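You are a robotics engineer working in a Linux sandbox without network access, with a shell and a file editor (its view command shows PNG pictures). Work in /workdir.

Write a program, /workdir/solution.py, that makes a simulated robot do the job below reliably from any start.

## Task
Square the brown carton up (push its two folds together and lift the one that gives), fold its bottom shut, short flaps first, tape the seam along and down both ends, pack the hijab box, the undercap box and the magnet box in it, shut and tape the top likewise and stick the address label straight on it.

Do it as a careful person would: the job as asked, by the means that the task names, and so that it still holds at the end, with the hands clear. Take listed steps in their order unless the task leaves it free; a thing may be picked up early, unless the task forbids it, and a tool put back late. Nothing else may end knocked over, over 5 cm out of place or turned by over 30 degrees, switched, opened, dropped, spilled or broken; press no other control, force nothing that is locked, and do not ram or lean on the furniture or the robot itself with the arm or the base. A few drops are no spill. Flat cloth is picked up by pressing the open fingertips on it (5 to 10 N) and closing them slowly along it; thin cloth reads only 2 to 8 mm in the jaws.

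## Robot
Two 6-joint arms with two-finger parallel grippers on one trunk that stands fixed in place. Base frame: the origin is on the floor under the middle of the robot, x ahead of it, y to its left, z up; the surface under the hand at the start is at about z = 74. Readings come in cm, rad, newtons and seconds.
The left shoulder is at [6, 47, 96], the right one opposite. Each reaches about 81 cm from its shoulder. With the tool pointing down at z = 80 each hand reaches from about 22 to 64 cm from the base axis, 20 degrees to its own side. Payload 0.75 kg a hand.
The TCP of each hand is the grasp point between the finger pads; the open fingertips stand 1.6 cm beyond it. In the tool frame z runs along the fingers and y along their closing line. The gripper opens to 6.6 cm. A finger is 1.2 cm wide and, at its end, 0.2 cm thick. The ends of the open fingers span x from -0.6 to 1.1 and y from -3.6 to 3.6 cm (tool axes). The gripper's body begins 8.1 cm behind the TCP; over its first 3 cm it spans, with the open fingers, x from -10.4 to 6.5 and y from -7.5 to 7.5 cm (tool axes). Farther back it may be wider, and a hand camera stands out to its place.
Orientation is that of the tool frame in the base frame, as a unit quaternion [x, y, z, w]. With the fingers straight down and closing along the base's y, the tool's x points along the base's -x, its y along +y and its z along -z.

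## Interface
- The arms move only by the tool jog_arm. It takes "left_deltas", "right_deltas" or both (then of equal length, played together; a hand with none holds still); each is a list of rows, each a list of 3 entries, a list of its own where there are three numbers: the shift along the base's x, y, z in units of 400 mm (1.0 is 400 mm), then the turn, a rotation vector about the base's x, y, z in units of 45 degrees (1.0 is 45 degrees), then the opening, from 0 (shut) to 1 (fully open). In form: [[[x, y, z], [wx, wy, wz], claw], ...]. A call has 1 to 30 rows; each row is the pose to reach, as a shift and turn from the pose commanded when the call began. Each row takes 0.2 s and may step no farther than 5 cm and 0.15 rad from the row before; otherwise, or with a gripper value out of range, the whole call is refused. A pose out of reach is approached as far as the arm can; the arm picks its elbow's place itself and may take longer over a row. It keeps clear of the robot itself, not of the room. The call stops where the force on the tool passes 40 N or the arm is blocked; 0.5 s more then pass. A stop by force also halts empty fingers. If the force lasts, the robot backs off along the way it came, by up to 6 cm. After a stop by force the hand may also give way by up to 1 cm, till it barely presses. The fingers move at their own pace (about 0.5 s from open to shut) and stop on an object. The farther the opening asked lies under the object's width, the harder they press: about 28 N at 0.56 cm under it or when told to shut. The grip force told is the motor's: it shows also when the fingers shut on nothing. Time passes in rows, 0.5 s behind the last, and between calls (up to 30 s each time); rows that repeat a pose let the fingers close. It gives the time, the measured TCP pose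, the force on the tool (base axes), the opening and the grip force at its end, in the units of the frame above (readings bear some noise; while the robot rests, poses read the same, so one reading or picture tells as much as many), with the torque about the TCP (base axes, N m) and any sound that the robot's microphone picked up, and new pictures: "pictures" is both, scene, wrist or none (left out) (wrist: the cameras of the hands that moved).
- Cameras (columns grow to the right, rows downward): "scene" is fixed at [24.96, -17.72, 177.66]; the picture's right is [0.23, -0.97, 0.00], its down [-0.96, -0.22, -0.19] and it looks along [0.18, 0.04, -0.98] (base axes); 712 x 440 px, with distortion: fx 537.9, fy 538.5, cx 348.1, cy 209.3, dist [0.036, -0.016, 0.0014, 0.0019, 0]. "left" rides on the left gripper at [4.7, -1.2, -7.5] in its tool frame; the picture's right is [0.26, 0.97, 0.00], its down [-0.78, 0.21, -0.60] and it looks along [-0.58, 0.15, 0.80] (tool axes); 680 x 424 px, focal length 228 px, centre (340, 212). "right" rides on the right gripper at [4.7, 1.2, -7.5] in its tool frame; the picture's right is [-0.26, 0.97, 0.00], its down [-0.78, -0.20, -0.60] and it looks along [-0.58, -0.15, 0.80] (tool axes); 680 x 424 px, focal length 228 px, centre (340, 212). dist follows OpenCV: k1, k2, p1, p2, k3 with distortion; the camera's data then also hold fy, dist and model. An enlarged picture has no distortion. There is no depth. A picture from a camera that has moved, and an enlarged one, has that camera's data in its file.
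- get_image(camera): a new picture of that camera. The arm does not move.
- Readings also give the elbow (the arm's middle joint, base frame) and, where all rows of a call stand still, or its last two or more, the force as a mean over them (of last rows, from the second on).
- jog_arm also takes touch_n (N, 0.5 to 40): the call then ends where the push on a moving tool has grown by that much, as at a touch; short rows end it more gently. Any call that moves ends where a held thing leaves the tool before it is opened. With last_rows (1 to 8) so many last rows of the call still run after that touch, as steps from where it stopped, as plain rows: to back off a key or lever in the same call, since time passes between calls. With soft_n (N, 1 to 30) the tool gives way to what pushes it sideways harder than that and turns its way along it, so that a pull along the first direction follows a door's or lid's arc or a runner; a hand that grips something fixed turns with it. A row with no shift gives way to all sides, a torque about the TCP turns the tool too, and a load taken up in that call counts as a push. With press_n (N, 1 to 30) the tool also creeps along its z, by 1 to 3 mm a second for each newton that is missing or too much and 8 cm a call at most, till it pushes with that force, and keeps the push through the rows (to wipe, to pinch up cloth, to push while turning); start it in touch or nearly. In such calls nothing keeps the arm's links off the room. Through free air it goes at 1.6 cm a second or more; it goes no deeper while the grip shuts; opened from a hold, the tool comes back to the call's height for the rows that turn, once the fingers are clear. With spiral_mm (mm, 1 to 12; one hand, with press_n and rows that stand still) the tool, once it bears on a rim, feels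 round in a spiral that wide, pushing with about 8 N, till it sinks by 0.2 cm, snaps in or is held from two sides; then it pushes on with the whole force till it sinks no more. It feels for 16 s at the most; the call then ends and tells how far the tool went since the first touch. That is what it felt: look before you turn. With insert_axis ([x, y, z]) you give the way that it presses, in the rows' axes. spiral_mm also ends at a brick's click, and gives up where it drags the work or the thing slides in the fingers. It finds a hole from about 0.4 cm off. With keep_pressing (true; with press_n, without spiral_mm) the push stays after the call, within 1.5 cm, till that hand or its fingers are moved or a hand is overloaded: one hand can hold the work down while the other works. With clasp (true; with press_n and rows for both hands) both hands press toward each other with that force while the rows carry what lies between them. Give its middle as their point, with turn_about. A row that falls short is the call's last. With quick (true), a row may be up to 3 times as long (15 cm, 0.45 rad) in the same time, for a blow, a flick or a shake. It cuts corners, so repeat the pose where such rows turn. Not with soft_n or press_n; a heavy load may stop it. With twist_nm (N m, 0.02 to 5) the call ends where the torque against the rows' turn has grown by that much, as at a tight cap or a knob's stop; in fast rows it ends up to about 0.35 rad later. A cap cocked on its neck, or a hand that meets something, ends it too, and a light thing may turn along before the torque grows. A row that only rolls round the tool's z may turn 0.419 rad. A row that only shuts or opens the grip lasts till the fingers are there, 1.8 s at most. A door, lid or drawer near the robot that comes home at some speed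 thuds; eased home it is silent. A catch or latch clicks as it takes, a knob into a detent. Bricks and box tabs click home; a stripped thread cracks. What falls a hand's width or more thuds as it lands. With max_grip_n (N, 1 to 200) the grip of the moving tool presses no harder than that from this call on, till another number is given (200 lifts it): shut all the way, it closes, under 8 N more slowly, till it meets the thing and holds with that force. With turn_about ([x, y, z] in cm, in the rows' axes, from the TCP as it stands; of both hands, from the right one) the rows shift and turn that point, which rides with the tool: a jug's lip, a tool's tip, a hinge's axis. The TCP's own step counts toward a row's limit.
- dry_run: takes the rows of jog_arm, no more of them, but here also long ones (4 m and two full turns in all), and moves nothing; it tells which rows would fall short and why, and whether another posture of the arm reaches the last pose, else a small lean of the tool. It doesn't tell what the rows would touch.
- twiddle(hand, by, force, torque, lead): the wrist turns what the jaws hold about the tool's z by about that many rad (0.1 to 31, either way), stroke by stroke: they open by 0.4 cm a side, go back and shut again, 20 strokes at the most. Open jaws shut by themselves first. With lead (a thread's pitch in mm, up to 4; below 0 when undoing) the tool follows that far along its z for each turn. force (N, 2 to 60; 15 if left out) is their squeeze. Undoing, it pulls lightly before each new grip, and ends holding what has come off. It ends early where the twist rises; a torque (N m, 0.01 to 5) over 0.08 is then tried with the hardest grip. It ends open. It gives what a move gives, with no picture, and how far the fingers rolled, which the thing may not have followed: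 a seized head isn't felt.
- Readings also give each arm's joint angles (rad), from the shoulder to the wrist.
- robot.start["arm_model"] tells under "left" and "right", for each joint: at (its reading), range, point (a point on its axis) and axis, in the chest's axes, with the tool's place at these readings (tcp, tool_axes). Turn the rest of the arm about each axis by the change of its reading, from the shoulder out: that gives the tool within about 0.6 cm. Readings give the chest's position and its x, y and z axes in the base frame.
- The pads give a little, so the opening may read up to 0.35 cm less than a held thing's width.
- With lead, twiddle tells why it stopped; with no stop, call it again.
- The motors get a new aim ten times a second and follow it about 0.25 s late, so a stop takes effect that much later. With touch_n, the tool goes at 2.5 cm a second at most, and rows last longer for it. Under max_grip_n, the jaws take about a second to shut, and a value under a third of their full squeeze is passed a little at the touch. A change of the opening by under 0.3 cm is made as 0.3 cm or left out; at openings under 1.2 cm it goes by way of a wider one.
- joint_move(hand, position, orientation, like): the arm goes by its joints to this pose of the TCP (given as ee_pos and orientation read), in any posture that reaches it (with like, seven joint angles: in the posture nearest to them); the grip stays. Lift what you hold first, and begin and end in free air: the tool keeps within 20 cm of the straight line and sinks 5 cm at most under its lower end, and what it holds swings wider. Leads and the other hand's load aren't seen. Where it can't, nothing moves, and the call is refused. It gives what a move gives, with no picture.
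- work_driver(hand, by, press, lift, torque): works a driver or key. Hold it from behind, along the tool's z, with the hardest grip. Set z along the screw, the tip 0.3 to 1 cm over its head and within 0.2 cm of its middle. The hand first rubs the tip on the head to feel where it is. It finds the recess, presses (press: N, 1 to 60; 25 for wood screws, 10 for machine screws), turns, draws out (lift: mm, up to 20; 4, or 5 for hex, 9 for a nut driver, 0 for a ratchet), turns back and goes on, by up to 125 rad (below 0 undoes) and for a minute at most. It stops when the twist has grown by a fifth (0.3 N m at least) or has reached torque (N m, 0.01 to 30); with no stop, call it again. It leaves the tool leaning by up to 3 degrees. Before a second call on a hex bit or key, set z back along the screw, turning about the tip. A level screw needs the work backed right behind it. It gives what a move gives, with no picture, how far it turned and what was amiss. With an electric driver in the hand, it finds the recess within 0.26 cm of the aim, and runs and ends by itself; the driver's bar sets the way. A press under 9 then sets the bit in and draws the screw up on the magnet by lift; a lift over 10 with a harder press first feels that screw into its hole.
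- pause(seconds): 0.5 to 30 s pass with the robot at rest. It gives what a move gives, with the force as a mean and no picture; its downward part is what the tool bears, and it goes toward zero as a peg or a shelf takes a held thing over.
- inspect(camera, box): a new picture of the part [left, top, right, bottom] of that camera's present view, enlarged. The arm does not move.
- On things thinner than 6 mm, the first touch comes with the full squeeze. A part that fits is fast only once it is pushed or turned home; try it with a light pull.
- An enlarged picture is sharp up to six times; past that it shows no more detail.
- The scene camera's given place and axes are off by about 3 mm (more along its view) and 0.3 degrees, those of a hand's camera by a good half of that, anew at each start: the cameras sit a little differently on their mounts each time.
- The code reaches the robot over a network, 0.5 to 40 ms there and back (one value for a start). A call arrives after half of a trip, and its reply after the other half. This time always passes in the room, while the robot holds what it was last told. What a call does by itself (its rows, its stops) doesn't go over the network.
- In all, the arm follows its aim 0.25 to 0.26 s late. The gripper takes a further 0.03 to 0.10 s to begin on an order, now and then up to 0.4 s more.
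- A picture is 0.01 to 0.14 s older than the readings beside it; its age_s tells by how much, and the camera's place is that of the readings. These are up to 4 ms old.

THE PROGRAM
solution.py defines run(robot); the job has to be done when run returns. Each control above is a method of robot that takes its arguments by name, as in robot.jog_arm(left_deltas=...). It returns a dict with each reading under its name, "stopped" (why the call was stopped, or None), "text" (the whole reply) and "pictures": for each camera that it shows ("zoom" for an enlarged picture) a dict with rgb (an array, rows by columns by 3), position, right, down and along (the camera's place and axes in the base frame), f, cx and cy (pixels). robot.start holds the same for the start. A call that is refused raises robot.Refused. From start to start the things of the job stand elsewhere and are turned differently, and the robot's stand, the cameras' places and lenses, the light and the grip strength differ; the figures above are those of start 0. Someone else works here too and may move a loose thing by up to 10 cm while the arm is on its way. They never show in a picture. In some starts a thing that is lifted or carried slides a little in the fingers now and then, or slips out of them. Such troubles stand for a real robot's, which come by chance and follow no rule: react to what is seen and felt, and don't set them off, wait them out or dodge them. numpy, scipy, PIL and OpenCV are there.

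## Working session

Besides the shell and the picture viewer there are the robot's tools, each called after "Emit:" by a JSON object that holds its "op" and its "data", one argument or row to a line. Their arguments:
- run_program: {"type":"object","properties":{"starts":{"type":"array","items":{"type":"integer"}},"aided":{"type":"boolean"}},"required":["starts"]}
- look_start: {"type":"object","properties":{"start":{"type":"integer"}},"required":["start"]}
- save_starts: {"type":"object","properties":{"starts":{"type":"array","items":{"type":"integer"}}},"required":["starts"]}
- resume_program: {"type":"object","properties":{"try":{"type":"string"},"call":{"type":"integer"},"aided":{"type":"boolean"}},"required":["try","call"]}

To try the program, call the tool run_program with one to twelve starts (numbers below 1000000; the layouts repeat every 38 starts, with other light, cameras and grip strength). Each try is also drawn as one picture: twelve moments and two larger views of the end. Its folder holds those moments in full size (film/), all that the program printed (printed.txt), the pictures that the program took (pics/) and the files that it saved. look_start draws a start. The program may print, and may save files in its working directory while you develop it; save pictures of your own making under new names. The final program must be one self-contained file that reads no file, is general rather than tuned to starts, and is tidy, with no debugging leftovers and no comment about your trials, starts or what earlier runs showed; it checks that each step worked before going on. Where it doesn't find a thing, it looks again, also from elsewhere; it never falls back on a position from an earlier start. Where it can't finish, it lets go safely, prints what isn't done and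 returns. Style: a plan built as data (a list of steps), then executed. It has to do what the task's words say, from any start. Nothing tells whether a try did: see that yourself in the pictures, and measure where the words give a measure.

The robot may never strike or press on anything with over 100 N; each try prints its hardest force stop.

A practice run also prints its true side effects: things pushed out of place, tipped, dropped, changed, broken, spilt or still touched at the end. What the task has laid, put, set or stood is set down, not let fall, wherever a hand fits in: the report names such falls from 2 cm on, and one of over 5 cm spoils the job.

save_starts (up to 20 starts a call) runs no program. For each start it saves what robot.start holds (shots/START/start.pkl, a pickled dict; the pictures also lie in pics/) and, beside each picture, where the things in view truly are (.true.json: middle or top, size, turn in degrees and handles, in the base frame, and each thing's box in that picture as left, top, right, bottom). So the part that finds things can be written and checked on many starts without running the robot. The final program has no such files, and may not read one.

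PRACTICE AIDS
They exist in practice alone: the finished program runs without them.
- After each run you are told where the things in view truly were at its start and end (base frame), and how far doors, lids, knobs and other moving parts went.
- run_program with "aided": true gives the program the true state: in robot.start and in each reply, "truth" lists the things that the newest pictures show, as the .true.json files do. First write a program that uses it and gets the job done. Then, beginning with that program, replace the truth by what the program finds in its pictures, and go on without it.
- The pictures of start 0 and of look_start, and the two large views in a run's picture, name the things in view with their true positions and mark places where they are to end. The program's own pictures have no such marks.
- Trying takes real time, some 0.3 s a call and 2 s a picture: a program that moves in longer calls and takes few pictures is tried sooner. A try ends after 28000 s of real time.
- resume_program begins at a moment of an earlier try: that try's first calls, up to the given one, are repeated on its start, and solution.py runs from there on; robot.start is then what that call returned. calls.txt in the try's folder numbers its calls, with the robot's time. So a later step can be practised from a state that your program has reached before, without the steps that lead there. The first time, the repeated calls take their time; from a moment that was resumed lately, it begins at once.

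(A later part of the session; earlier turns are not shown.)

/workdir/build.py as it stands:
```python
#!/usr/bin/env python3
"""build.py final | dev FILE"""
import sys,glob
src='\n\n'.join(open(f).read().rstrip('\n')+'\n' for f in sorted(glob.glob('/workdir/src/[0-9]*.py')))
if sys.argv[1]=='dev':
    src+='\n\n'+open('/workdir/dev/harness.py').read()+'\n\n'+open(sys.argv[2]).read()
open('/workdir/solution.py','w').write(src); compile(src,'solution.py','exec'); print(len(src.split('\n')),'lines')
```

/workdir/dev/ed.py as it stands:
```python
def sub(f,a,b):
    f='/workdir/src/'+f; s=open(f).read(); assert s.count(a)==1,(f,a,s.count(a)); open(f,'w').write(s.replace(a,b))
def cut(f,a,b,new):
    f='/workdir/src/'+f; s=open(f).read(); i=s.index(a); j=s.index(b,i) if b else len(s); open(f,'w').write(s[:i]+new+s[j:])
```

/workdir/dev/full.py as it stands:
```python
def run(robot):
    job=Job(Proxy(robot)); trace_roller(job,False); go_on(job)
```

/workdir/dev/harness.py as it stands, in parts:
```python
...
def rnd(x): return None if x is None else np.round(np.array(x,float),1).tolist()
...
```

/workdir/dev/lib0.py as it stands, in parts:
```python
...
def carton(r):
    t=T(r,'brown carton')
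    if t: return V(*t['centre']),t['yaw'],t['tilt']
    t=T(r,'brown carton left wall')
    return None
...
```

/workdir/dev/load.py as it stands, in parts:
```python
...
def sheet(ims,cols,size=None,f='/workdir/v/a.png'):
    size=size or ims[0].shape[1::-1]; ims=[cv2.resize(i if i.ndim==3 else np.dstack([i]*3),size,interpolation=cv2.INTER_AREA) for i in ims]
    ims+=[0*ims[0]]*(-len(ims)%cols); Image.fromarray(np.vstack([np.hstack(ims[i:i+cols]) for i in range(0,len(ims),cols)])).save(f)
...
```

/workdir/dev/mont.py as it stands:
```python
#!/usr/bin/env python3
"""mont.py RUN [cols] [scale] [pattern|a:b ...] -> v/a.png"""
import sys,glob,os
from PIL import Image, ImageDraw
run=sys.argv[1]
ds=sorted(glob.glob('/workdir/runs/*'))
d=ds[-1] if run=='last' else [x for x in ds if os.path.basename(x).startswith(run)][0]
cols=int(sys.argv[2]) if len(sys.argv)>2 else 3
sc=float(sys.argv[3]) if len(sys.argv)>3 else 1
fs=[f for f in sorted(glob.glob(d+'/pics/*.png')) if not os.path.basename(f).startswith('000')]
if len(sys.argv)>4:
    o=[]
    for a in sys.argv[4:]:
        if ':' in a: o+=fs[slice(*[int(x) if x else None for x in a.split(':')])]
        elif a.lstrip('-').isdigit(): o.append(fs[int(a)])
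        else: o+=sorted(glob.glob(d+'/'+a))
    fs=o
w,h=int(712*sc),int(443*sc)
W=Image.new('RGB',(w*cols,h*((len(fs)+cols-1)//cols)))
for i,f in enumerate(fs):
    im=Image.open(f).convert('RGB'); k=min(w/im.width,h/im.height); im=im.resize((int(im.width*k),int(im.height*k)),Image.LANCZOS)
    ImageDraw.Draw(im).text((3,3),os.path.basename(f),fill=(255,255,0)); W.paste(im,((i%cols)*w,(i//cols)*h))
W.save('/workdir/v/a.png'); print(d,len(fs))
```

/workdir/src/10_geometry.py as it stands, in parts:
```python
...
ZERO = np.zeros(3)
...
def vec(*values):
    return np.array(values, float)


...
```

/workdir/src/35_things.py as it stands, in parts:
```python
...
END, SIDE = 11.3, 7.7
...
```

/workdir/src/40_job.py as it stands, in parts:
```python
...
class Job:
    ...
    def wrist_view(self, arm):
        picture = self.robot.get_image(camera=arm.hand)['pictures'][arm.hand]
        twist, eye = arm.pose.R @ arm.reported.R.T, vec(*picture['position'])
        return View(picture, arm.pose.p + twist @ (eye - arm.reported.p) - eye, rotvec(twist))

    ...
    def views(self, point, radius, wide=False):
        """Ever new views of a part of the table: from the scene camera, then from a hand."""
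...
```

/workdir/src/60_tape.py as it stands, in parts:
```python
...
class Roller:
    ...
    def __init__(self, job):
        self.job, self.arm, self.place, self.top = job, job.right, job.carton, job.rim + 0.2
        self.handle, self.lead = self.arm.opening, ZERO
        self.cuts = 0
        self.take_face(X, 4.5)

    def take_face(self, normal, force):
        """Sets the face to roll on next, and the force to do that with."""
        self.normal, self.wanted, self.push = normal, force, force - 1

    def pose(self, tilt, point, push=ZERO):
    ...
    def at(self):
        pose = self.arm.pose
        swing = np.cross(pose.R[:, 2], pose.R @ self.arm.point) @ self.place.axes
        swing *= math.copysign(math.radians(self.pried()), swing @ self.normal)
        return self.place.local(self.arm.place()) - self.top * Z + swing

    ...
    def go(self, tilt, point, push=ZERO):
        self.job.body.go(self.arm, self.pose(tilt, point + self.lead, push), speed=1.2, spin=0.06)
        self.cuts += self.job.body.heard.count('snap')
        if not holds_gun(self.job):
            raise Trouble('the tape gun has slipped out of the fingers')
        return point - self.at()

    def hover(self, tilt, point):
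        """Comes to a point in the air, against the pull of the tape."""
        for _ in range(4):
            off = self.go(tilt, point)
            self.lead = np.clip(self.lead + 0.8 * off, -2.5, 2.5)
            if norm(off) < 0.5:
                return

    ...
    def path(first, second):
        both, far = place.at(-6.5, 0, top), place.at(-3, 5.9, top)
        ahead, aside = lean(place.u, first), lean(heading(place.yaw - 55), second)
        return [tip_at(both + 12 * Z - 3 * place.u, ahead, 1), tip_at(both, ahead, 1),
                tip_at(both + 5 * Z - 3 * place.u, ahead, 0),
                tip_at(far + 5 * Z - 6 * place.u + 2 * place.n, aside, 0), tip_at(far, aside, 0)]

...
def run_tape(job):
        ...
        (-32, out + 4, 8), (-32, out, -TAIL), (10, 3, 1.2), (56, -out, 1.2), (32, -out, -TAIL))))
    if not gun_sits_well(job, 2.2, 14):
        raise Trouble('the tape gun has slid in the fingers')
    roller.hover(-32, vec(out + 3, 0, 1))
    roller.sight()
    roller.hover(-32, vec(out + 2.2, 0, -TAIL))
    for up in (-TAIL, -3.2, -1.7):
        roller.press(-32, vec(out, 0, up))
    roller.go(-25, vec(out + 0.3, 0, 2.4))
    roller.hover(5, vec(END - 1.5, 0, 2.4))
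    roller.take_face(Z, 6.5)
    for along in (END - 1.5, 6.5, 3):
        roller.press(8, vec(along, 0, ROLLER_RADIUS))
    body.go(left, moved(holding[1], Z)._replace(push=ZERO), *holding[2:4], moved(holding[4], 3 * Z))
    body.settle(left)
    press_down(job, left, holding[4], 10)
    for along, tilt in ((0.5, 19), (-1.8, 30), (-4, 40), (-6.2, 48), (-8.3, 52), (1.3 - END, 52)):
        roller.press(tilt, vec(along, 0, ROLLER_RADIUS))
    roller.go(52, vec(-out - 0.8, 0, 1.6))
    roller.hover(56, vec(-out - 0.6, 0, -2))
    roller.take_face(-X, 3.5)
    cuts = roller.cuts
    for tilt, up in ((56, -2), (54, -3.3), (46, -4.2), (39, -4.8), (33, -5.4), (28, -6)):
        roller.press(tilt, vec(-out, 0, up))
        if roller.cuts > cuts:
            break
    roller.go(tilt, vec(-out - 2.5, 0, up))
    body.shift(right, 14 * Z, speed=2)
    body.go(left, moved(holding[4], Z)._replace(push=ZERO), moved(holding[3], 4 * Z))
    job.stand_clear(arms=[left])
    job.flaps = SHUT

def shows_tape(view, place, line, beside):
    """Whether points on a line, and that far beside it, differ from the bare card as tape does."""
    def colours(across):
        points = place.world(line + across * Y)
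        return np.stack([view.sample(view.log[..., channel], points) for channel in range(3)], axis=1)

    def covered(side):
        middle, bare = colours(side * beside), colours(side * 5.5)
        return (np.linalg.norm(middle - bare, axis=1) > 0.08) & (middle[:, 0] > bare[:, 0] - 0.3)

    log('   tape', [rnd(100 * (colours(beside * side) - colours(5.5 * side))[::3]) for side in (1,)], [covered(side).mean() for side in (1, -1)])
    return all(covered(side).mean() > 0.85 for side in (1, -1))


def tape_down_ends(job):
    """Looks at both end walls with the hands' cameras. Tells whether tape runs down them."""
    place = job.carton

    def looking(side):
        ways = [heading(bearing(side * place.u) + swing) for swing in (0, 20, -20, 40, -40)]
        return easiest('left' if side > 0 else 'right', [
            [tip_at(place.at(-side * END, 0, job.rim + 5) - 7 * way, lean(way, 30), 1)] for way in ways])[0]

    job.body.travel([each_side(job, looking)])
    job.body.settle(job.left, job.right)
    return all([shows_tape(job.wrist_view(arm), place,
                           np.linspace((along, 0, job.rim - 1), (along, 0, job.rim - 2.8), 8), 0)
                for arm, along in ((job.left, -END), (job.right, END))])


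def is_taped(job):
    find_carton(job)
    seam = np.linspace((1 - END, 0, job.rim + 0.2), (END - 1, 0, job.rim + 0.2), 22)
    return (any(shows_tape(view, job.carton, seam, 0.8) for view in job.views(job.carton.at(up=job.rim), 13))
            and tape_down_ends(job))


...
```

```bash
cd /workdir; ./lg 121 220 | grep -v "^   go"; ./gl 121 0 2000 | head -14;  ls runs/121_start4/pics | grep png | tail -16 | tr '\n' ' '
```

```text
/workdir/runs/121_start4
>> 16 tape the top call 438 t=872
   stand ([36.5 -5 -47.2] (50 85 50 85 0)) TRUE [36.4 -4.6 -47] {btf: 53 rtf: 91 bw: 92 rw: 88} (79.2 90)
   gun hold True [0.2 -0 -0.1] -1 2.18
   confirm [0.9 0.1 0] -1 0.44 0.45
   gun hold False [0.2 -0 -0.1] -1 2.18
   sight score 0.77 [1 1.1 0] -2.9
   sight [-0.7 -0.9 1]
   !! call 468  heard: snap rip
   !! call 492  heard: snap
   gun hold True [-0.3 -0 -0.2] -7.4 2.18
   stand ([36.7 -5.3 -47.3] (90 90 90 90 0)) TRUE [36.4 -4.7 -47] {btf: 90 rtf: 91 bw: 92 rw: 88} (79.2 90)
   tape [[[15.6 18.8 30.4] [11.7 22.1 38.6] [9.6 23.2 41] [10.9 23.9 40.7] [10.8 20.2 34.7] [11.3 15.9 24.9] [10.3 8.4 13.1] [24.6 19.7 19.7]]] [np.float64(1) np.float64(1)]
   tape [[[28.4 20.8 13.2] [-11.6 -33.7 -94.7] [-12.9 -36.1 -103.3]]] [np.float64(0.75) np.float64(1)]
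   tape [[[1.7 -21.1 -77.6] [2.2 -19.8 -77.5] [4.1 -17.8 -75.3]]] [np.float64(1) np.float64(1)]
XX call 520 Trouble(the tape does not cover the seam and both ends) tape_seam:2106
END [tape the top] 1003.5
463 [15.5 0 1] -32 0 at [15.6 -0.1 0.8] F [0.2 1.1 0.6]   
465 [14.7 0 -5] -32 0 at [14.8 -0.1 -5.1] F [0.3 0.9 0.8]   
466 [12.5 0 -5] -32 3.5 at [13.7 -0.2 -5.7] F [4.7 -0.6 0.5] pry 1  rip
467 [12.5 0 -5] -32 4.1 at [13 -0.2 -5.6] F [3.6 2.2 -2.5] pry 1  
468 [12.5 0 -3.2] -32 5.7 at [12.5 -0.1 -3.8] F [3.9 2.3 -2.2] pry 3  snap rip
469 [12.5 0 -1.7] -32 5.7 at [12.4 0 -1.7] F [4 1.7 -1.1] pry 3  
470 [12.8 0 2.4] -25 0 at [12.8 0.4 3.3] F [-0.1 2 0.2]   
471 [9.8 0 2.4] 5 0 at [9.9 0.3 3.4] F [-0.2 1.4 0.2]   
472 [9.8 0 2.4] 5 0 at [9.9 0.1 2.7] F [-0.1 0.7 0.8]   
473 [9.8 0 1.2] 8 5.5 at [10.2 0.3 1.7] F [0.2 -0.2 6.5]   rip
474 [6.5 0 1.2] 8 7.4 at [7.2 -0.4 1.2] F [0.9 -0.6 6.9]   rip
475 [3 0 1.2] 8 7 at [3.6 0 1.1] F [1.6 -2.2 7.1]   rip
480 [0.5 0 1.2] 19 6 at [0.7 0 1.1] F [1.3 -1.5 6.7]   rip
481 [-1.8 0 1.2] 30 5.5 at [-2 -0.2 1.1] F [1 -1.7 6.3]   rip
490_zoom.png 491_zoom.png 493_scene.png 497_right.png 502_right.png 505_scene.png 514_right.png 516_zoom.png 554_right.png 568_zoom.png 569_zoom.png 573_left.png 574_right.png 
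```

```bash
cd /workdir; python dev/mont.py last 2 1 'pics/57[34]*.png'
```

```text
/workdir/runs/121_start4 2
```

View /workdir/v/a.png

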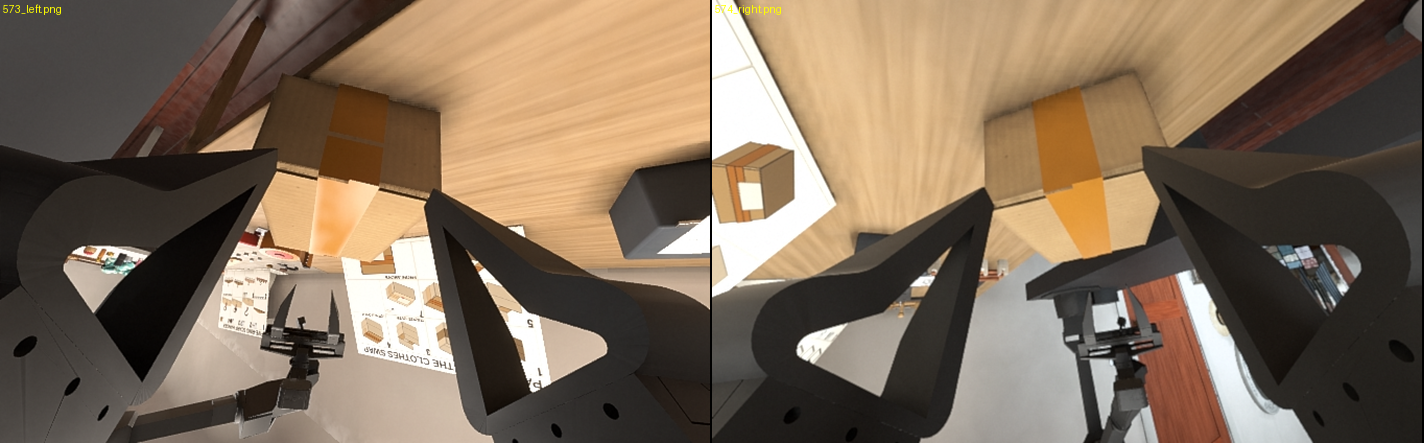

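```bash
cd /workdir; for d in runs/0[789]* runs/1*; do grep -q "^eye" $d/log.txt 2>/dev/null && echo $d $(ls $d/pics | grep -E "left.png" | tail -1) $(ls $d/pics | grep -E "zoom.png" | tail -2| tr '\n' ' '); done; ./gl 121 482 500
```

```text
runs/094_start22 352_left.png 353_zoom.png 359_zoom.png
runs/095_start22 287_left.png 288_zoom.png 294_zoom.png
runs/097_start22 318_left.png 319_zoom.png 325_zoom.png
runs/101_start22 561_left.png 562_zoom.png 566_zoom.png
runs/109_start2 273_zoom.png 277_zoom.png
runs/120_start4 576_left.png 577_zoom.png 584_zoom.png
482 [-4 0 1.2] 40 5.4 at [-3.9 -0.2 1.1] F [1.4 -1.6 5.7]   rip
483 [-6.2 0 1.2] 48 6.1 at [-5.6 -0.4 1.4] F [1.5 -2.4 6.1] pry 3  rip
484 [-8.3 0 1.2] 52 6.8 at [-7.4 -0.4 1.3] F [1.2 -1 5.7] pry 5  rip
485 [-10 0 1.2] 52 7.7 at [-9.4 -0.4 1] F [1.5 -1.5 5.9] pry 7  
486 [-13.3 0 1.6] 52 0 at [-15.1 1.6 2.6] F [-0.9 2 0.7] pry 1  
487 [-13.1 0 -2] 56 0 at [-15 1.7 -0.7] F [-0.9 1.5 1.3] pry 1  
488 [-13.1 0 -2] 56 0 at [-13.4 0.2 -2.3] F [-0.7 1 1.3] pry 1  
489 [-12.5 0 -2] 56 2.5 at [-12.3 0.1 -3] F [-3.2 1.8 0.3] pry 1  rip
490 [-12.5 0 -3.3] 54 2.5 at [-12.5 -0.2 -3.6] F [-3.4 0.5 1.3] pry 1  
491 [-12.5 0 -4.2] 46 2.6 at [-12.4 0 -4.3] F [-3.3 0.5 1.5] pry 1  
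492 [-12.5 0 -4.8] 39 2.7 at [-12.5 -0.1 -4.8] F [-3.7 0.6 1.9] pry 1  snap
493 [-15 0 -4.8] 39 0 at [-15.1 0.2 -4.4] F [-0.8 1 1.7] pry 1  
```

```bash
cd /workdir; python - <<E
import sys; sys.path.insert(0,'dev')
from load import *
fs=['094_start22/pics/353_zoom','095_start22/pics/288_zoom','097_start22/pics/319_zoom','101_start22/pics/562_zoom']
sheet([np.array(Image.open(f'runs/{f}.png').convert('RGB')) for f in fs],4,(400,250))
E
for r in 097 101; do ./lg $r 200 | grep "^   go" | cut -c7-170 | sed 's/ pt \[[^]]*\]//; s/ lead \[[^]]*\]//; s/heard: //; s/TRUE.*)//' | tail -11; echo; done
```

```text
237 [-8.3 0 1.2] 52 3.7 at [-8.3 0.2 1.2] F [0.4 -0.4 4] pry 0  rip
239 [-10 0 1.2] 52 4.2 at [-10 0.1 1.2] F [1 -1.4 4.5] pry 0  rip
241 [-13.3 0 1.6] 52 0 at [-13.6 0.8 2.7] F [-0.9 1 1.6] pry 0 
243 [-13.1 0 -2] 56 0 at [-13.3 0.7 -0.6] F [-0.9 0.9 1.7] pry 0 
245 [-13.1 0 -2] 56 0 at [-13.3 0.3 -1.7] F [-0.9 1 1.7] pry 0 
247 [-13.1 0 -2] 56 0 at [-13.1 0.2 -2.3] F [-1.2 1.9 1.5] pry 0 
249 [-12.5 0 -2] 56 4.1 at [-12.7 -0.1 -2.5] F [-5.8 0.6 1.7] pry 1  rip
251 [-12.5 0 -3.3] 54 3.1 at [-12.3 -0 -3.1] F [-4.3 0.2 2] pry 1 
253 [-12.5 0 -4.2] 46 3.1 at [-12.5 -0.2 -4.5] F [-4.5 -0 2.2] pry 1  rip
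255 [-12.5 0 -4.8] 39 3.1 at [-12.6 0.2 -5] F [-4.4 0.5 2.3] pry 2  snap
257 [-15 0 -4.8] 39 0 at [-13.7 0 -3.7] F [-1.3 1.3 2.1] pry 2 

466 [-6 0 1.2] 48 4 at [-5.8 -0.3 1.1] F [0.4 -0.4 4] pry 0  rip
467 [-8.3 0 1.2] 52 4.3 at [-8.2 -0.2 1.1] F [0.8 -1.2 4.4] pry 0  rip
468 [-10 0 1.2] 52 4.3 at [-9.8 0.1 1.1] F [1 -0.7 4.5] pry 0 
469 [-13.3 0 1.6] 52 0 at [-13.8 0.8 2.5] F [-1.1 1.9 0.9] pry 0 
470 [-13.1 0 -2] 56 0 at [-13.6 1 -1] F [-0.8 1.6 1.1] pry 0 
471 [-13.1 0 -2] 56 0 at [-13.1 0.3 -2.2] F [-0.7 1.8 1.1] pry 0 
472 [-12.5 0 -2] 56 4.2 at [-12.8 -0.4 -2.8] F [-5.3 0.1 1.3] pry 2  rip
473 [-12.5 0 -3.3] 54 3.9 at [-12.4 0.1 -3.4] F [-4.5 0.8 1.1] pry 2 
474 [-12.5 0 -4.2] 46 3.8 at [-12.5 -0.1 -4.4] F [-4.4 0.6 1.3] pry 2  rip
475 [-12.5 0 -4.8] 39 3.8 at [-12.5 -0 -4.7] F [-4.3 0.3 1.9] pry 2  snap
476 [-15 0 -4.8] 39 0 at [-14.1 0.1 -3.5] F [-0.8 0.5 2.1] pry 2 
```

View /workdir/v/a.png

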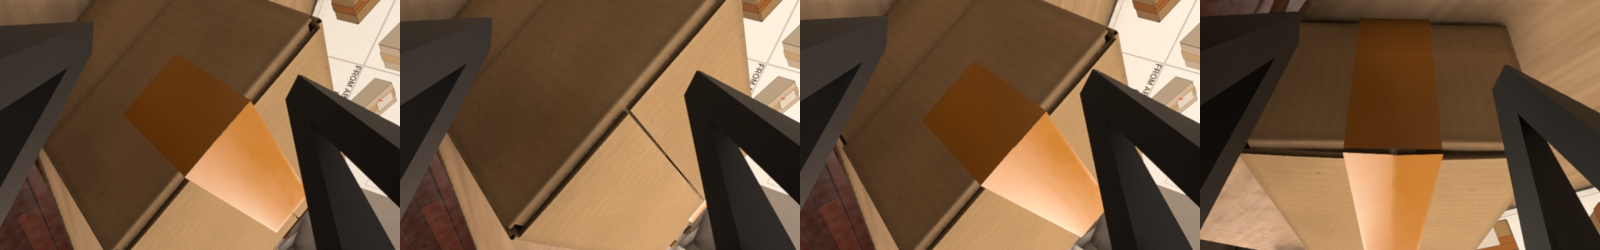

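```bash
cd /workdir/dev; python - <<'E'
from ed import *
sub('60_tape.py','''    roller.go(52, vec(-out - 0.8, 0, 1.6))
    roller.hover(56, vec(-out - 0.6, 0, -2))
    roller.take_face(-X, 3.5)
''','''    roller.take_face(-X, 4.8)
    roller.go(52, vec(-out - 0.8, 0, 1.6))
    roller.hover(56, vec(-out - 0.6, 0, -1.7))
''')
sub('60_tape.py','((56, -2), (54, -3.3)','((56, -1.7), (54, -3.2)')
sub('60_tape.py','''        self.handle, self.lead = self.arm.opening, ZERO
        self.cuts = 0
''','''        self.handle, self.cuts = self.arm.opening, 0
''')
sub('60_tape.py','''        self.normal, self.wanted, self.push = normal, force, force - 1
''','''        self.normal, self.wanted, self.push, self.lead = normal, force, force - 1, ZERO
''')
sub('60_tape.py','''    roller.go(-25, vec(out + 0.3, 0, 2.4))
    roller.hover(5, vec(END - 1.5, 0, 2.4))
    roller.take_face(Z, 6.5)
''','''    roller.take_face(Z, 6.5)
    roller.go(-25, vec(out + 0.3, 0, 2.4))
    roller.hover(5, vec(END - 1.5, 0, 2.4))
''')
sub('60_tape.py','def shows_tape(view, place, line, beside):','def taped_share(view, place, line, beside):')
sub('60_tape.py','"""Whether points on a line, and that far beside it, differ from the bare card as tape does."""','"""The share of a line along which tape is seen, as far as beside to either side of it."""')
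sub('60_tape.py','return all(covered(side).mean() > 0.85 for side in (1, -1))','return min(covered(side).mean() for side in (1, -1))')
sub('60_tape.py',"[rnd(100 * (colours(beside * side) - colours(5.5 * side))[::3]) for side in (1,)], [covered(side).mean() for side in (1, -1)])","[''.join('.#'[int(c)] for c in covered(side)) for side in (1, -1)])")
cut('60_tape.py','    return all([shows_tape(job.wrist_view','def is_taped','''    return all(taped_share(job.wrist_view(arm), place,
                           np.linspace((along, 0, job.rim - 1.2), (along, 0, job.rim - 4), 10), 0) > 0.65
               for arm, along in ((job.left, -END), (job.right, END)))


''')
sub('60_tape.py','''    return (any(shows_tape(view, job.carton, seam, 0.8) for view in job.views(job.carton.at(up=job.rim), 13))
            and tape_down_ends(job))''','''    views = job.views(job.carton.at(up=job.rim), 13)
    return any(taped_share(view, job.carton, seam, 0.8) > 0.85 for view in views) and tape_down_ends(job)''')
E
cd ..; python build.py dev dev/full.py
```

```text
2822 lines
```

Emit:
{"op": "run_program", "data": {
  "starts": [1,2,3,4],
  "aided": true
}}

```text
start 1: the program ran to its end; ended at 610 s after 368 calls; force stops 0; side effects: none; picture: runs/122_start1/film.png
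truly, at the start (base frame, cm): brown carton middle [47.6, -5.5, 74.2], turned -75.0 degrees; hijab box middle [52.5, 12.8, 75.9], turned -165.0 degrees; brown carton inside top [43.3, -6.6, 81.8], turned -75.0 degrees; undercap box middle [57.2, 25.8, 75.7], turned -105.0 degrees; magnet box middle [37.5, 27.2, 75.3], turned -15.0 degrees; address label middle [69.2, 20.1, 81.5], turned -93.0 degrees; rung bracket middle [43.3, 40.5, 76.1], turned -90.0 degrees; rung bracket middle [49.1, 40.5, 76.1], turned -86.0 degrees; rung bracket middle [37.5, 40.5, 76.1], turned -94.0 degrees; rung bracket middle [54.9, 40.5, 76.1], turned -94.0 degrees; rung middle [51.5, 45.7, 75.9], turned 0.0 degrees; rung bracket middle [60.7, 40.5, 76.1], turned -90.0 degrees; brown carton left bottom flap middle [38.5, -4.3, 74.8], turned to 0.0 degrees (shut 90.0, open 0.0); brown carton front bottom flap middle [39.1, -7.8, 74.2], turned to 0.0 degrees (shut 90.0, open 0.0); rung middle [51.5, 50.5, 75.9], turned 0.0 degrees; brown carton back bottom flap middle [43.0, -22.3, 75.1], turned to 0.0 degrees (shut 90.0, open 0.0)
truly, at the end (base frame, cm): brown carton middle [27.8, 5.1, 86.6], turned -65.0 degrees; hijab box middle [49.5, 34.4, 75.9], turned -162.0 degrees; brown carton inside top [34.8, 8.4, 91.1], turned -65.0 degrees; undercap box middle [56.8, 28.7, 75.7], turned -163.0 degrees; magnet box middle [37.5, 27.2, 75.3], turned -15.0 degrees; address label middle [69.2, 20.1, 81.5], turned -93.0 degrees; brown carton left bottom flap middle [31.7, 15.1, 91.2], turned to 91.6 degrees (shut 90.0, open 0.0); brown carton left wall middle [30.0, 18.6, 86.6], turned to 90.6 degrees (shut 90.0, open 0.0); brown carton back bottom flap middle [38.9, 10.5, 94.0], turned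 to 53.4 degrees (shut 90.0, open 0.0); brown carton front bottom flap middle [30.2, 6.2, 94.5], turned to 42.5 degrees (shut 90.0, open 0.0); rung bracket middle [37.5, 40.5, 76.1], turned -94.0 degrees; brown carton back wall middle [41.7, 11.8, 86.6], turned to 89.4 degrees (shut 90.0, open 0.0); rung bracket middle [43.3, 40.5, 76.1], turned -90.0 degrees; rung bracket middle [49.1, 40.5, 76.1], turned -86.0 degrees; brown carton right bottom flap middle [37.8, 1.8, 91.2], turned to 91.6 degrees (shut 90.0, open 0.0); red tape gun middle [52.8, -41.2, 76.9], turned -5.0 degrees
truly, parts that move: brown carton left bottom flap turns from 90 (shut) to 0 (open) degrees: 0 at the start, 0 to 151.5 on the way, 91.6 at the end; brown carton front bottom flap turns from 90 (shut) to 0 (open) degrees: 0 at the start, -1.5 to 90.4 on the way, 42.5 at the end; brown carton back bottom flap turns from 90 (shut) to 0 (open) degrees: 0 at the start, -1.5 to 90.5 on the way, 53.4 at the end; brown carton left wall turns from 90 (shut) to 0 (open) degrees: 2 at the start, 2 to 135 on the way, 90.6 at the end; brown carton left top flap turns from 90 (shut) to 0 (open) degrees: 0 at the start, 0 to 0 on the way, -0 at the end; brown carton front top flap turns from 90 (shut) to 0 (open) degrees: 0 at the start, -3 to 4.2 on the way, 1.3 at the end; brown carton back wall turns from 90 (shut) to 0 (open) degrees: 178 at the start, 45 to 178 on the way, 89.4 at the end; brown carton back top flap turns from 90 (shut) to 0 (open) degrees: 0 at the start, 0 to 6.2 on the way, 2 at the end
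Trying to tape the bottom: the carton is not to be seen.
Trying to tape the bottom: the carton is not to be seen.
Trying to tape the bottom: the carton is not to be seen.
Trying to tape the bottom: the carton is not to be seen.
UNDONE tape the bottom

start 2: the program ran to its end; ended at 1115 s after 621 calls; force stops 0; side effects: none; picture: runs/122_start2/film.png
truly, at the start (base frame, cm): brown carton middle [36.6, -14.4, 74.2], turned -84.0 degrees; hijab box middle [52.5, 5.6, 75.9], turned 5.0 degrees; brown carton inside top [32.1, -14.9, 81.8], turned -84.0 degrees; undercap box middle [34.7, 27.3, 75.7], turned 76.0 degrees; magnet box middle [38.0, 14.2, 75.3], turned 115.0 degrees; address label middle [53.0, 20.3, 81.5], turned -111.0 degrees; brown carton left wall middle [36.2, -10.9, 74.8], turned to 2.0 degrees (shut 90.0, open 0.0); brown carton left bottom flap middle [27.8, -11.8, 74.8], turned to 0.0 degrees (shut 90.0, open 0.0); brown carton front bottom flap middle [27.7, -15.3, 74.2], turned to 0.0 degrees (shut 90.0, open 0.0); brown carton left top flap middle [44.7, -10.0, 74.8], turned to 0.0 degrees (shut 90.0, open 0.0); brown carton front top flap middle [45.4, -13.5, 74.2], turned to 0.0 degrees (shut 90.0, open 0.0); brown carton back wall middle [38.1, -29.3, 75.1], turned to 178.0 degrees (shut 90.0, open 0.0); brown carton back bottom flap middle [29.3, -30.2, 75.1], turned to 0.0 degrees (shut 90.0, open 0.0); brown carton back top flap middle [47.0, -28.4, 75.1], turned to 0.0 degrees (shut 90.0, open 0.0); label feeder middle [55.4, 19.3, 77.7], turned -111.0 degrees; rung bracket middle [32.5, 35.5, 76.1], turned -94.0 degrees
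truly, at the end (base frame, cm): brown carton middle [41.7, 0.1, 79.2], turned -48.0 degrees; address label middle [38.2, -3.0, 84.5], turned -136.0 degrees; rung bracket middle [32.5, 35.5, 76.1], turned -94.0 degrees; rung bracket middle [38.3, 35.5, 76.1], turned -90.0 degrees; rung bracket middle [44.1, 35.5, 76.1], turned -86.0 degrees; rung middle [46.5, 40.7, 75.9], turned 0.0 degrees; rung middle [46.5, 45.5, 75.9], turned 0.0 degrees; rung bracket middle [49.9, 35.5, 76.1], turned -94.0 degrees; rung rest middle [46.5, 45.5, 75.0], turned -90.0 degrees; rung middle [46.5, 50.3, 75.9], turned 0.0 degrees; red tape gun middle [52.1, -48.4, 76.9], turned 11.0 degrees; rung bracket middle [55.7, 35.5, 76.1], turned -90.0 degrees; brown carton left top flap middle [31.1, 0.3, 83.9], turned to 90.8 degrees (shut 90.0, open 0.0); brown carton left wall middle [28.5, 3.1, 79.2], turned to 89.1 degrees (shut 90.0, open 0.0); label feeder middle [55.4, 19.3, 77.7], turned -111.0 degrees
truly, parts that move: brown carton left wall turns from 90 (shut) to 0 (open) degrees: 2 at the start, 2 to 135 on the way, 89.1 at the end; brown carton left bottom flap turns from 90 (shut) to 0 (open) degrees: 0 at the start, 0 to 152.8 on the way, 89.7 at the end; brown carton front bottom flap turns from 90 (shut) to 0 (open) degrees: 0 at the start, -1.5 to 90.5 on the way, 90 at the end; brown carton left top flap turns from 90 (shut) to 0 (open) degrees: 0 at the start, 0 to 150.2 on the way, 90.8 at the end; brown carton front top flap turns from 90 (shut) to 0 (open) degrees: 0 at the start, -87.4 to 90.3 on the way, 90.1 at the end; brown carton back wall turns from 90 (shut) to 0 (open) degrees: 178 at the start, 45 to 178 on the way, 90.9 at the end; brown carton back bottom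 flap turns from 90 (shut) to 0 (open) degrees: 0 at the start, -1.4 to 90.4 on the way, 90 at the end; brown carton back top flap turns from 90 (shut) to 0 (open) degrees: 0 at the start, -71 to 90.4 on the way, 90.1 at the end
ALL DONE

start 3: the program ran to its end; ended at 1161 s after 614 calls; force stops 0; side effects: none; picture: runs/122_start3/film.png
truly, at the start (base frame, cm): brown carton middle [44.0, -15.5, 74.2], turned -90.0 degrees; hijab box middle [32.8, 5.4, 75.9], turned -3.0 degrees; brown carton inside top [39.5, -15.5, 81.8], turned -90.0 degrees; undercap box middle [52.5, 1.5, 75.7], turned -29.0 degrees; magnet box middle [30.3, 22.7, 75.3], turned 153.0 degrees; address label middle [56.0, 14.0, 81.5], turned -90.0 degrees; brown carton left bottom flap middle [35.5, -12.0, 74.8], turned to 0.0 degrees (shut 90.0, open 0.0); brown carton front bottom flap middle [35.1, -15.5, 74.2], turned to 0.0 degrees (shut 90.0, open 0.0); brown carton left wall middle [44.0, -12.0, 74.8], turned to 2.0 degrees (shut 90.0, open 0.0); brown carton back bottom flap middle [35.1, -30.5, 75.1], turned to 0.0 degrees (shut 90.0, open 0.0); rung bracket middle [32.5, 30.5, 76.1], turned -94.0 degrees; rung bracket middle [38.3, 30.5, 76.1], turned -90.0 degrees; brown carton back wall middle [44.0, -30.5, 75.1], turned to 178.0 degrees (shut 90.0, open 0.0); rung bracket middle [44.1, 30.5, 76.1], turned -86.0 degrees; label feeder middle [58.6, 14.0, 77.7], turned -90.0 degrees; brown carton left top flap middle [52.5, -12.0, 74.8], turned to 0.0 degrees (shut 90.0, open 0.0)
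truly, at the end (base frame, cm): brown carton middle [37.3, -3.2, 79.2], turned -44.0 degrees; hijab box middle [32.6, -9.0, 76.2], turned 50.0 degrees; undercap box middle [32.7, -8.7, 79.8], turned 43.0 degrees; magnet box middle [32.2, -9.5, 82.8], turned -141.0 degrees; address label middle [56.0, 14.0, 81.5], turned -90.0 degrees; rung bracket middle [32.5, 30.5, 76.1], turned -94.0 degrees; rung bracket middle [38.3, 30.5, 76.1], turned -90.0 degrees; rung bracket middle [44.1, 30.5, 76.1], turned -86.0 degrees; rung middle [46.5, 35.7, 75.9], turned 0.0 degrees; rung middle [46.5, 40.5, 75.9], turned 0.0 degrees; rung middle [46.5, 45.3, 75.9], turned 0.0 degrees; rung rest middle [46.5, 40.5, 75.0], turned -90.0 degrees; rung bracket middle [49.9, 30.5, 76.1], turned -94.0 degrees; red tape gun middle [49.0, -56.7, 76.9], turned 15.0 degrees; rung bracket middle [55.7, 30.5, 76.1], turned -90.0 degrees; brown carton back top flap middle [28.2, -13.0, 87.6], turned to 31.2 degrees (shut 90.0, open 0.0)
truly, parts that move: brown carton left bottom flap turns from 90 (shut) to 0 (open) degrees: 0 at the start, 0 to 154.8 on the way, 89.7 at the end; brown carton front bottom flap turns from 90 (shut) to 0 (open) degrees: 0 at the start, -1.5 to 90.7 on the way, 90 at the end; brown carton left wall turns from 90 (shut) to 0 (open) degrees: 2 at the start, 2 to 135.1 on the way, 89.3 at the end; brown carton back bottom flap turns from 90 (shut) to 0 (open) degrees: 0 at the start, -1.5 to 90.4 on the way, 90 at the end; brown carton back wall turns from 90 (shut) to 0 (open) degrees: 178 at the start, 45 to 178 on the way, 90.7 at the end; brown carton left top flap turns from 90 (shut) to 0 (open) degrees: 0 at the start, 0 to 152.6 on the way, 91.5 at the end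; brown carton back top flap turns from 90 (shut) to 0 (open) degrees: 0 at the start, -78.2 to 59.7 on the way, 31.2 at the end; brown carton front top flap turns from 90 (shut) to 0 (open) degrees: 0 at the start, -90.7 to 4.5 on the way, -20.3 at the end
Trying to move the boxes out of the way: the hijab box is no longer where it was.
Trying to fold the long top flaps: the long flaps do not fold down.
Trying to fold the long top flaps: the long flaps do not fold down.
Trying to fold the long top flaps: the long flaps do not fold down.
Trying to fold the long top flaps: the long flaps do not fold down.
UNDONE fold the long top flaps

start 4: the program ran to its end; ended at 1044 s after 566 calls; force stops 0; side effects: none; picture: runs/122_start4/film.png
truly, at the start (base frame, cm): brown carton middle [46.0, -6.6, 74.2], turned -78.0 degrees; hijab box middle [39.3, 20.2, 75.9], turned -77.0 degrees; brown carton inside top [41.6, -7.6, 81.8], turned -78.0 degrees; undercap box middle [55.9, 15.4, 75.7], turned -165.0 degrees; magnet box middle [43.9, 33.8, 75.3], turned 28.0 degrees; address label middle [54.8, 30.6, 81.5], turned -94.0 degrees; brown carton left bottom flap middle [36.9, -5.0, 74.8], turned to 0.0 degrees (shut 90.0, open 0.0); brown carton front bottom flap middle [37.3, -8.5, 74.2], turned to 0.0 degrees (shut 90.0, open 0.0); brown carton left wall middle [45.2, -3.2, 74.8], turned to 2.0 degrees (shut 90.0, open 0.0); brown carton back bottom flap middle [40.4, -23.2, 75.1], turned to 0.0 degrees (shut 90.0, open 0.0); brown carton back wall middle [49.1, -21.3, 75.1], turned to 178.0 degrees (shut 90.0, open 0.0); brown carton left top flap middle [53.5, -1.4, 74.8], turned to 0.0 degrees (shut 90.0, open 0.0); brown carton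 front top flap middle [54.7, -4.8, 74.2], turned to 0.0 degrees (shut 90.0, open 0.0); rung bracket middle [32.5, 40.5, 76.1], turned -94.0 degrees; rung bracket middle [38.3, 40.5, 76.1], turned -90.0 degrees; brown carton back top flap middle [57.8, -19.4, 75.1], turned to 0.0 degrees (shut 90.0, open 0.0)
truly, at the end (base frame, cm): brown carton middle [41.3, 0.9, 79.2], turned -45.0 degrees; address label middle [37.9, -3.4, 84.5], turned -136.0 degrees; rung bracket middle [32.5, 40.5, 76.1], turned -94.0 degrees; rung bracket middle [38.3, 40.5, 76.1], turned -90.0 degrees; rung bracket middle [44.1, 40.5, 76.1], turned -86.0 degrees; rung middle [46.5, 45.7, 75.9], turned 0.0 degrees; rung bracket middle [49.9, 40.5, 76.1], turned -94.0 degrees; rung middle [46.5, 50.5, 75.9], turned 0.0 degrees; rung rest middle [46.5, 50.5, 75.0], turned -90.0 degrees; red tape gun middle [52.2, -42.2, 76.9], turned 21.0 degrees; rung middle [46.5, 55.3, 75.9], turned 0.0 degrees; rung bracket middle [55.7, 40.5, 76.1], turned -90.0 degrees; label feeder middle [57.4, 30.5, 77.7], turned -94.0 degrees; brown carton left top flap middle [31.0, 0.6, 83.9], turned to 89.8 degrees (shut 90.0, open 0.0); brown carton left wall middle [28.2, 3.2, 79.2], turned to 87.5 degrees (shut 90.0, open 0.0)
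truly, parts that move: brown carton left bottom flap turns from 90 (shut) to 0 (open) degrees: 0 at the start, 0 to 149.8 on the way, 89.7 at the end; brown carton front bottom flap turns from 90 (shut) to 0 (open) degrees: 0 at the start, -1.4 to 90.3 on the way, 90 at the end; brown carton left wall turns from 90 (shut) to 0 (open) degrees: 2 at the start, 2 to 135 on the way, 87.5 at the end; brown carton back bottom flap turns from 90 (shut) to 0 (open) degrees: 0 at the start, -1.5 to 90.4 on the way, 90 at the end; brown carton back wall turns from 90 (shut) to 0 (open) degrees: 178 at the start, 45 to 178 on the way, 92.5 at the end; brown carton left top flap turns from 90 (shut) to 0 (open) degrees: 0 at the start, 0 to 145.1 on the way, 89.8 at the end; brown carton front top flap turns from 90 (shut) to 0 (open) degrees: 0 at the start, -78.9 to 90.3 on the way, 90.1 at the end; brown carton back top flap turns from 90 (shut) to 0 (open) degrees: 0 at the start, -74.6 to 90.3 on the way, 90 at the end
ALL DONE
```

```bash
cd /workdir; ./lg 122_start1 170 | sed -n '/>> 4/,$p' | grep -v "^   go" | head -30; ./lg 122_start3 170 | sed -n '/>> 10/,$p' | grep -v -E "^   go|hold_now|look_closely" | head -50
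```

```text
>> 4 fold the short bottom flaps call 161 t=299
   stand ([38 -5.3 -48.4] (-6 0 0 6 16)) TRUE [36.8 -4.7 -49] {fbf: 1 rw: 79 lw: 79} (86.6 90)
   confirm [-0.3 -0.2 0] 0 0.42 0.42
   !! call 168 stopped in row 4 (left hand): the held thing left the tool 
   stand ([37.3 -5.6 -50.4] (-6 90 0 85 0)) TRUE [37.1 -5.9 -50] {fbf: -1 rbf: 92 rw: 90 ftf: 1 lw: 90} (86.6 90)
>> 5 fold the long bottom flaps call 174 t=350
   stand ([37.3 -5.6 -50.2] (-6 90 0 85 0)) TRUE [37.1 -5.9 -50] {fbf: -1 rbf: 92 rw: 90 ftf: 1 lw: 90} (86.6 90)
   confirm [-0 0.1 0] 0 0.53 0.53
   stand ([38 -5.2 -52.2] (50 90 50 90 0)) TRUE [37.9 -5.5 -53] {fbf: 53 rbf: 92 rw: 91 bbf: 53 lw: 91 lbf: 92} (86.6 90)
>> 6 tape the bottom call 193 t=387
   stand ([38 -5.2 -52.5] (50 90 50 85 0)) TRUE [37.9 -5.5 -53] {fbf: 53 rbf: 92 rw: 91 bbf: 53 lw: 91 lbf: 92} (86.6 90)
   gun hold True [0.2 0 0] -3.4 2.16
   confirm [1 0.2 0] -2 0.53 0.53
   gun hold False [0.2 0 0] -3.4 2.16
   sight score 0.76 [0.2 -0.6 0] 2.1
   sight [0 -0.1 -0.6]
   !! call 243  heard: snap rip
   !! call 250  heard: snap
   gun hold False [0.2 0 0] -3.4 2.2
   stand None TRUE [34.6 8.3 -65] {lbf: 92 lw: 91 bbf: 53 fbf: 42 bw: 89 rbf: 92} (86.6 90)
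   stand None TRUE [34.6 8.3 -65] {rbf: 92 fbf: 42 rw: 91 bbf: 53 lbf: 92 lw: 91 bw: 89 ftf: 1} (86.6 90)
   stand None TRUE [34.6 8.3 -65] {rbf: 92 rw: 91 lbf: 92 lw: 91 fbf: 42 bbf: 53 bw: 89} (86.6 90)
   stand None TRUE [34.6 8.3 -65] {fbf: 42 rbf: 92 bbf: 53 rw: 91 lbf: 92 lw: 91 bw: 89 ftf: 1} (86.6 90)
XX call 334 Trouble(the carton is not to be seen) find:1156 < find_carton:1354 < is_taped:2090 < tape_seam:2104
   stand None TRUE [34.6 8.3 -65] {lbf: 92 lw: 91 bbf: 53 fbf: 42 bw: 89 rbf: 92} (86.6 90)
   stand None TRUE [34.6 8.3 -65] {rbf: 92 fbf: 42 rw: 91 bbf: 53 lbf: 92 lw: 91 bw: 89 ftf: 1} (86.6 90)
   stand None TRUE [34.6 8.3 -65] {rbf: 92 rw: 91 lbf: 92 lw: 91 fbf: 42 bbf: 53 bw: 89} (86.6 90)
   stand None TRUE [34.6 8.3 -65] {fbf: 42 rbf: 92 bbf: 53 rw: 91 lbf: 92 lw: 91 bw: 89 ftf: 1} (86.6 90)
XX call 345 Trouble(the carton is not to be seen) find:1156 < find_carton:1354 < is_taped:2090 < tape_seam:2097
   stand None TRUE [34.6 8.3 -65] {lbf: 92 lw: 91 bbf: 53 fbf: 42 bw: 89 rbf: 92} (86.6 90)
>> 10 spread the long top flaps call 369 t=674
   stand ([40.9 -10.2 -74.3] (6 0 0 0 0)) TRUE [41.2 -10 -75] {rtf: 0 btf: 1 rw: 88} (79.2 89)
   confirm [-0.3 -0.2 0] 0 0.59 0.6
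   stand ([36.9 -3.8 -46.7] (6 0 0 6 0)) TRUE [37 -3.6 -47] {btf: 1} (79.2 89)
   confirm [-0.3 0.5 0] 2 0.34 0.34
   stand ([36.2 -4.8 -43.3] (-42 0 -54 6 0)) TRUE [36.3 -4.5 -45] {btf: -45} (79.2 90)
>> 11 pack the hijab box call 400 t=740
   stand ([36.2 -4.8 -43.1] (-42 0 -54 6 0)) TRUE [36.3 -4.5 -45] {btf: -45} (79.2 90)
   confirm [1.3 -0.1 0] 0 0.35 0.36
   packed [0 2.7 0] -3
>> 12 pack the undercap box call 422 t=785
   stand ([37.7 -2.8 -49.9] (-42 0 -54 6 0)) TRUE [37.6 -2.6 -51] {btf: -45} (79.2 90)
   confirm [1.3 0.3 0] 0 0.38 0.39
   packed [-0.1 0.7 0] -2
>> 13 pack the magnet box call 445 t=828
   stand ([37.7 -2.7 -50.3] (-42 0 -48 6 0)) TRUE [37.6 -2.6 -51] {btf: -45} (79.2 90)
   confirm [1.2 0.2 0] 0 0.42 0.43
   packed [0 -0.2 0] -6
>> 14 fold the short top flaps call 468 t=869
   stand ([37.7 -2.7 -50.3] (-42 0 -48 6 0)) TRUE [37.6 -2.6 -51] {btf: -45} (79.2 90)
   confirm [0.1 -0.1 0] 0 0.53 0.53
   !! call 475 stopped in row 4 (left hand): the held thing left the tool 
   stand ([37.9 -2.9 -48.8] (-42 90 -48 85 0)) TRUE [37.8 -2.8 -49] {btf: -45 rtf: 91 bw: 92} (79.2 90)
>> 15 fold the long top flaps call 481 t=902
   stand ([37.9 -3 -48.5] (-42 90 -48 85 0)) TRUE [37.8 -2.8 -49] {btf: -45 rtf: 91 bw: 92} (79.2 90)
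   confirm [0.1 0.3 0] -1 0.7 0.69
   stand ([37.1 -9.9 -25.1] (30 90 -54 85 0)) TRUE [36.9 -9.6 -26] {btf: 31 bw: 92 rtf: 91} (79.2 90)
XX call 504 Trouble(the long flaps do not fold down) fold_long_flaps:1784
   stand ([37.1 -9.9 -25.1] (30 90 -54 85 0)) TRUE [36.9 -9.6 -26] {btf: 31 bw: 92 rtf: 91} (79.2 90)
   confirm [0.2 -0.2 0] 1 0.6 0.59
   stand ([37.5 -4.1 -45.3] (30 90 -42 85 0)) TRUE [37.4 -3.7 -47] {btf: 31 rtf: 91} (79.2 90)
   confirm [0.2 0.3 0] 1 0.58 0.59
   stand ([32.2 -9.5 -40.6] (30 85 -30 85 0)) TRUE [32.2 -9.2 -41] {btf: 31 rtf: 91 bw: 91 rw: 89} (79.2 90)
XX call 541 Trouble(the long flaps do not fold down) fold_long_flaps:1784
   stand ([32.2 -9.5 -40.6] (30 85 -30 85 0)) TRUE [32.2 -9.2 -41] {btf: 31 rtf: 91 bw: 91 rw: 89} (79.2 90)
   confirm [0.2 0.7 0] 0 0.52 0.52
   stand ([37 -4.1 -46.9] (30 85 -30 85 0)) TRUE [36.9 -3.9 -48] {btf: 31 rtf: 91} (79.2 90)
   confirm [0.3 0.3 0] 1 0.56 0.55
   stand ([31.9 -8.9 -43.1] (30 85 -24 85 0)) TRUE [32 -8.7 -43] {btf: 31 rtf: 91 bw: 91 rw: 89} (79.2 90)
XX call 576 Trouble(the long flaps do not fold down) fold_long_flaps:1784
   stand ([31.9 -9 -43] (30 85 -24 85 0)) TRUE [32 -8.7 -43] {btf: 31 rtf: 91 bw: 91 rw: 89} (79.2 90)
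   confirm [0.3 0.8 0] -1 0.5 0.51
   stand ([37 -4.1 -47.8] (30 90 -24 85 0)) TRUE [37.1 -3.8 -48] {btf: 31 rtf: 91} (79.2 90)
   confirm [0.2 0.3 0] 0 0.54 0.54
   stand ([32 -8.9 -43.5] (30 85 -24 85 0)) TRUE [32.1 -8.6 -44] {btf: 31 rtf: 91 bw: 91 rw: 89} (79.2 90)
XX call 613 Trouble(the long flaps do not fold down) fold_long_flaps:1784
END [fold the long top flaps] 1160.6
```

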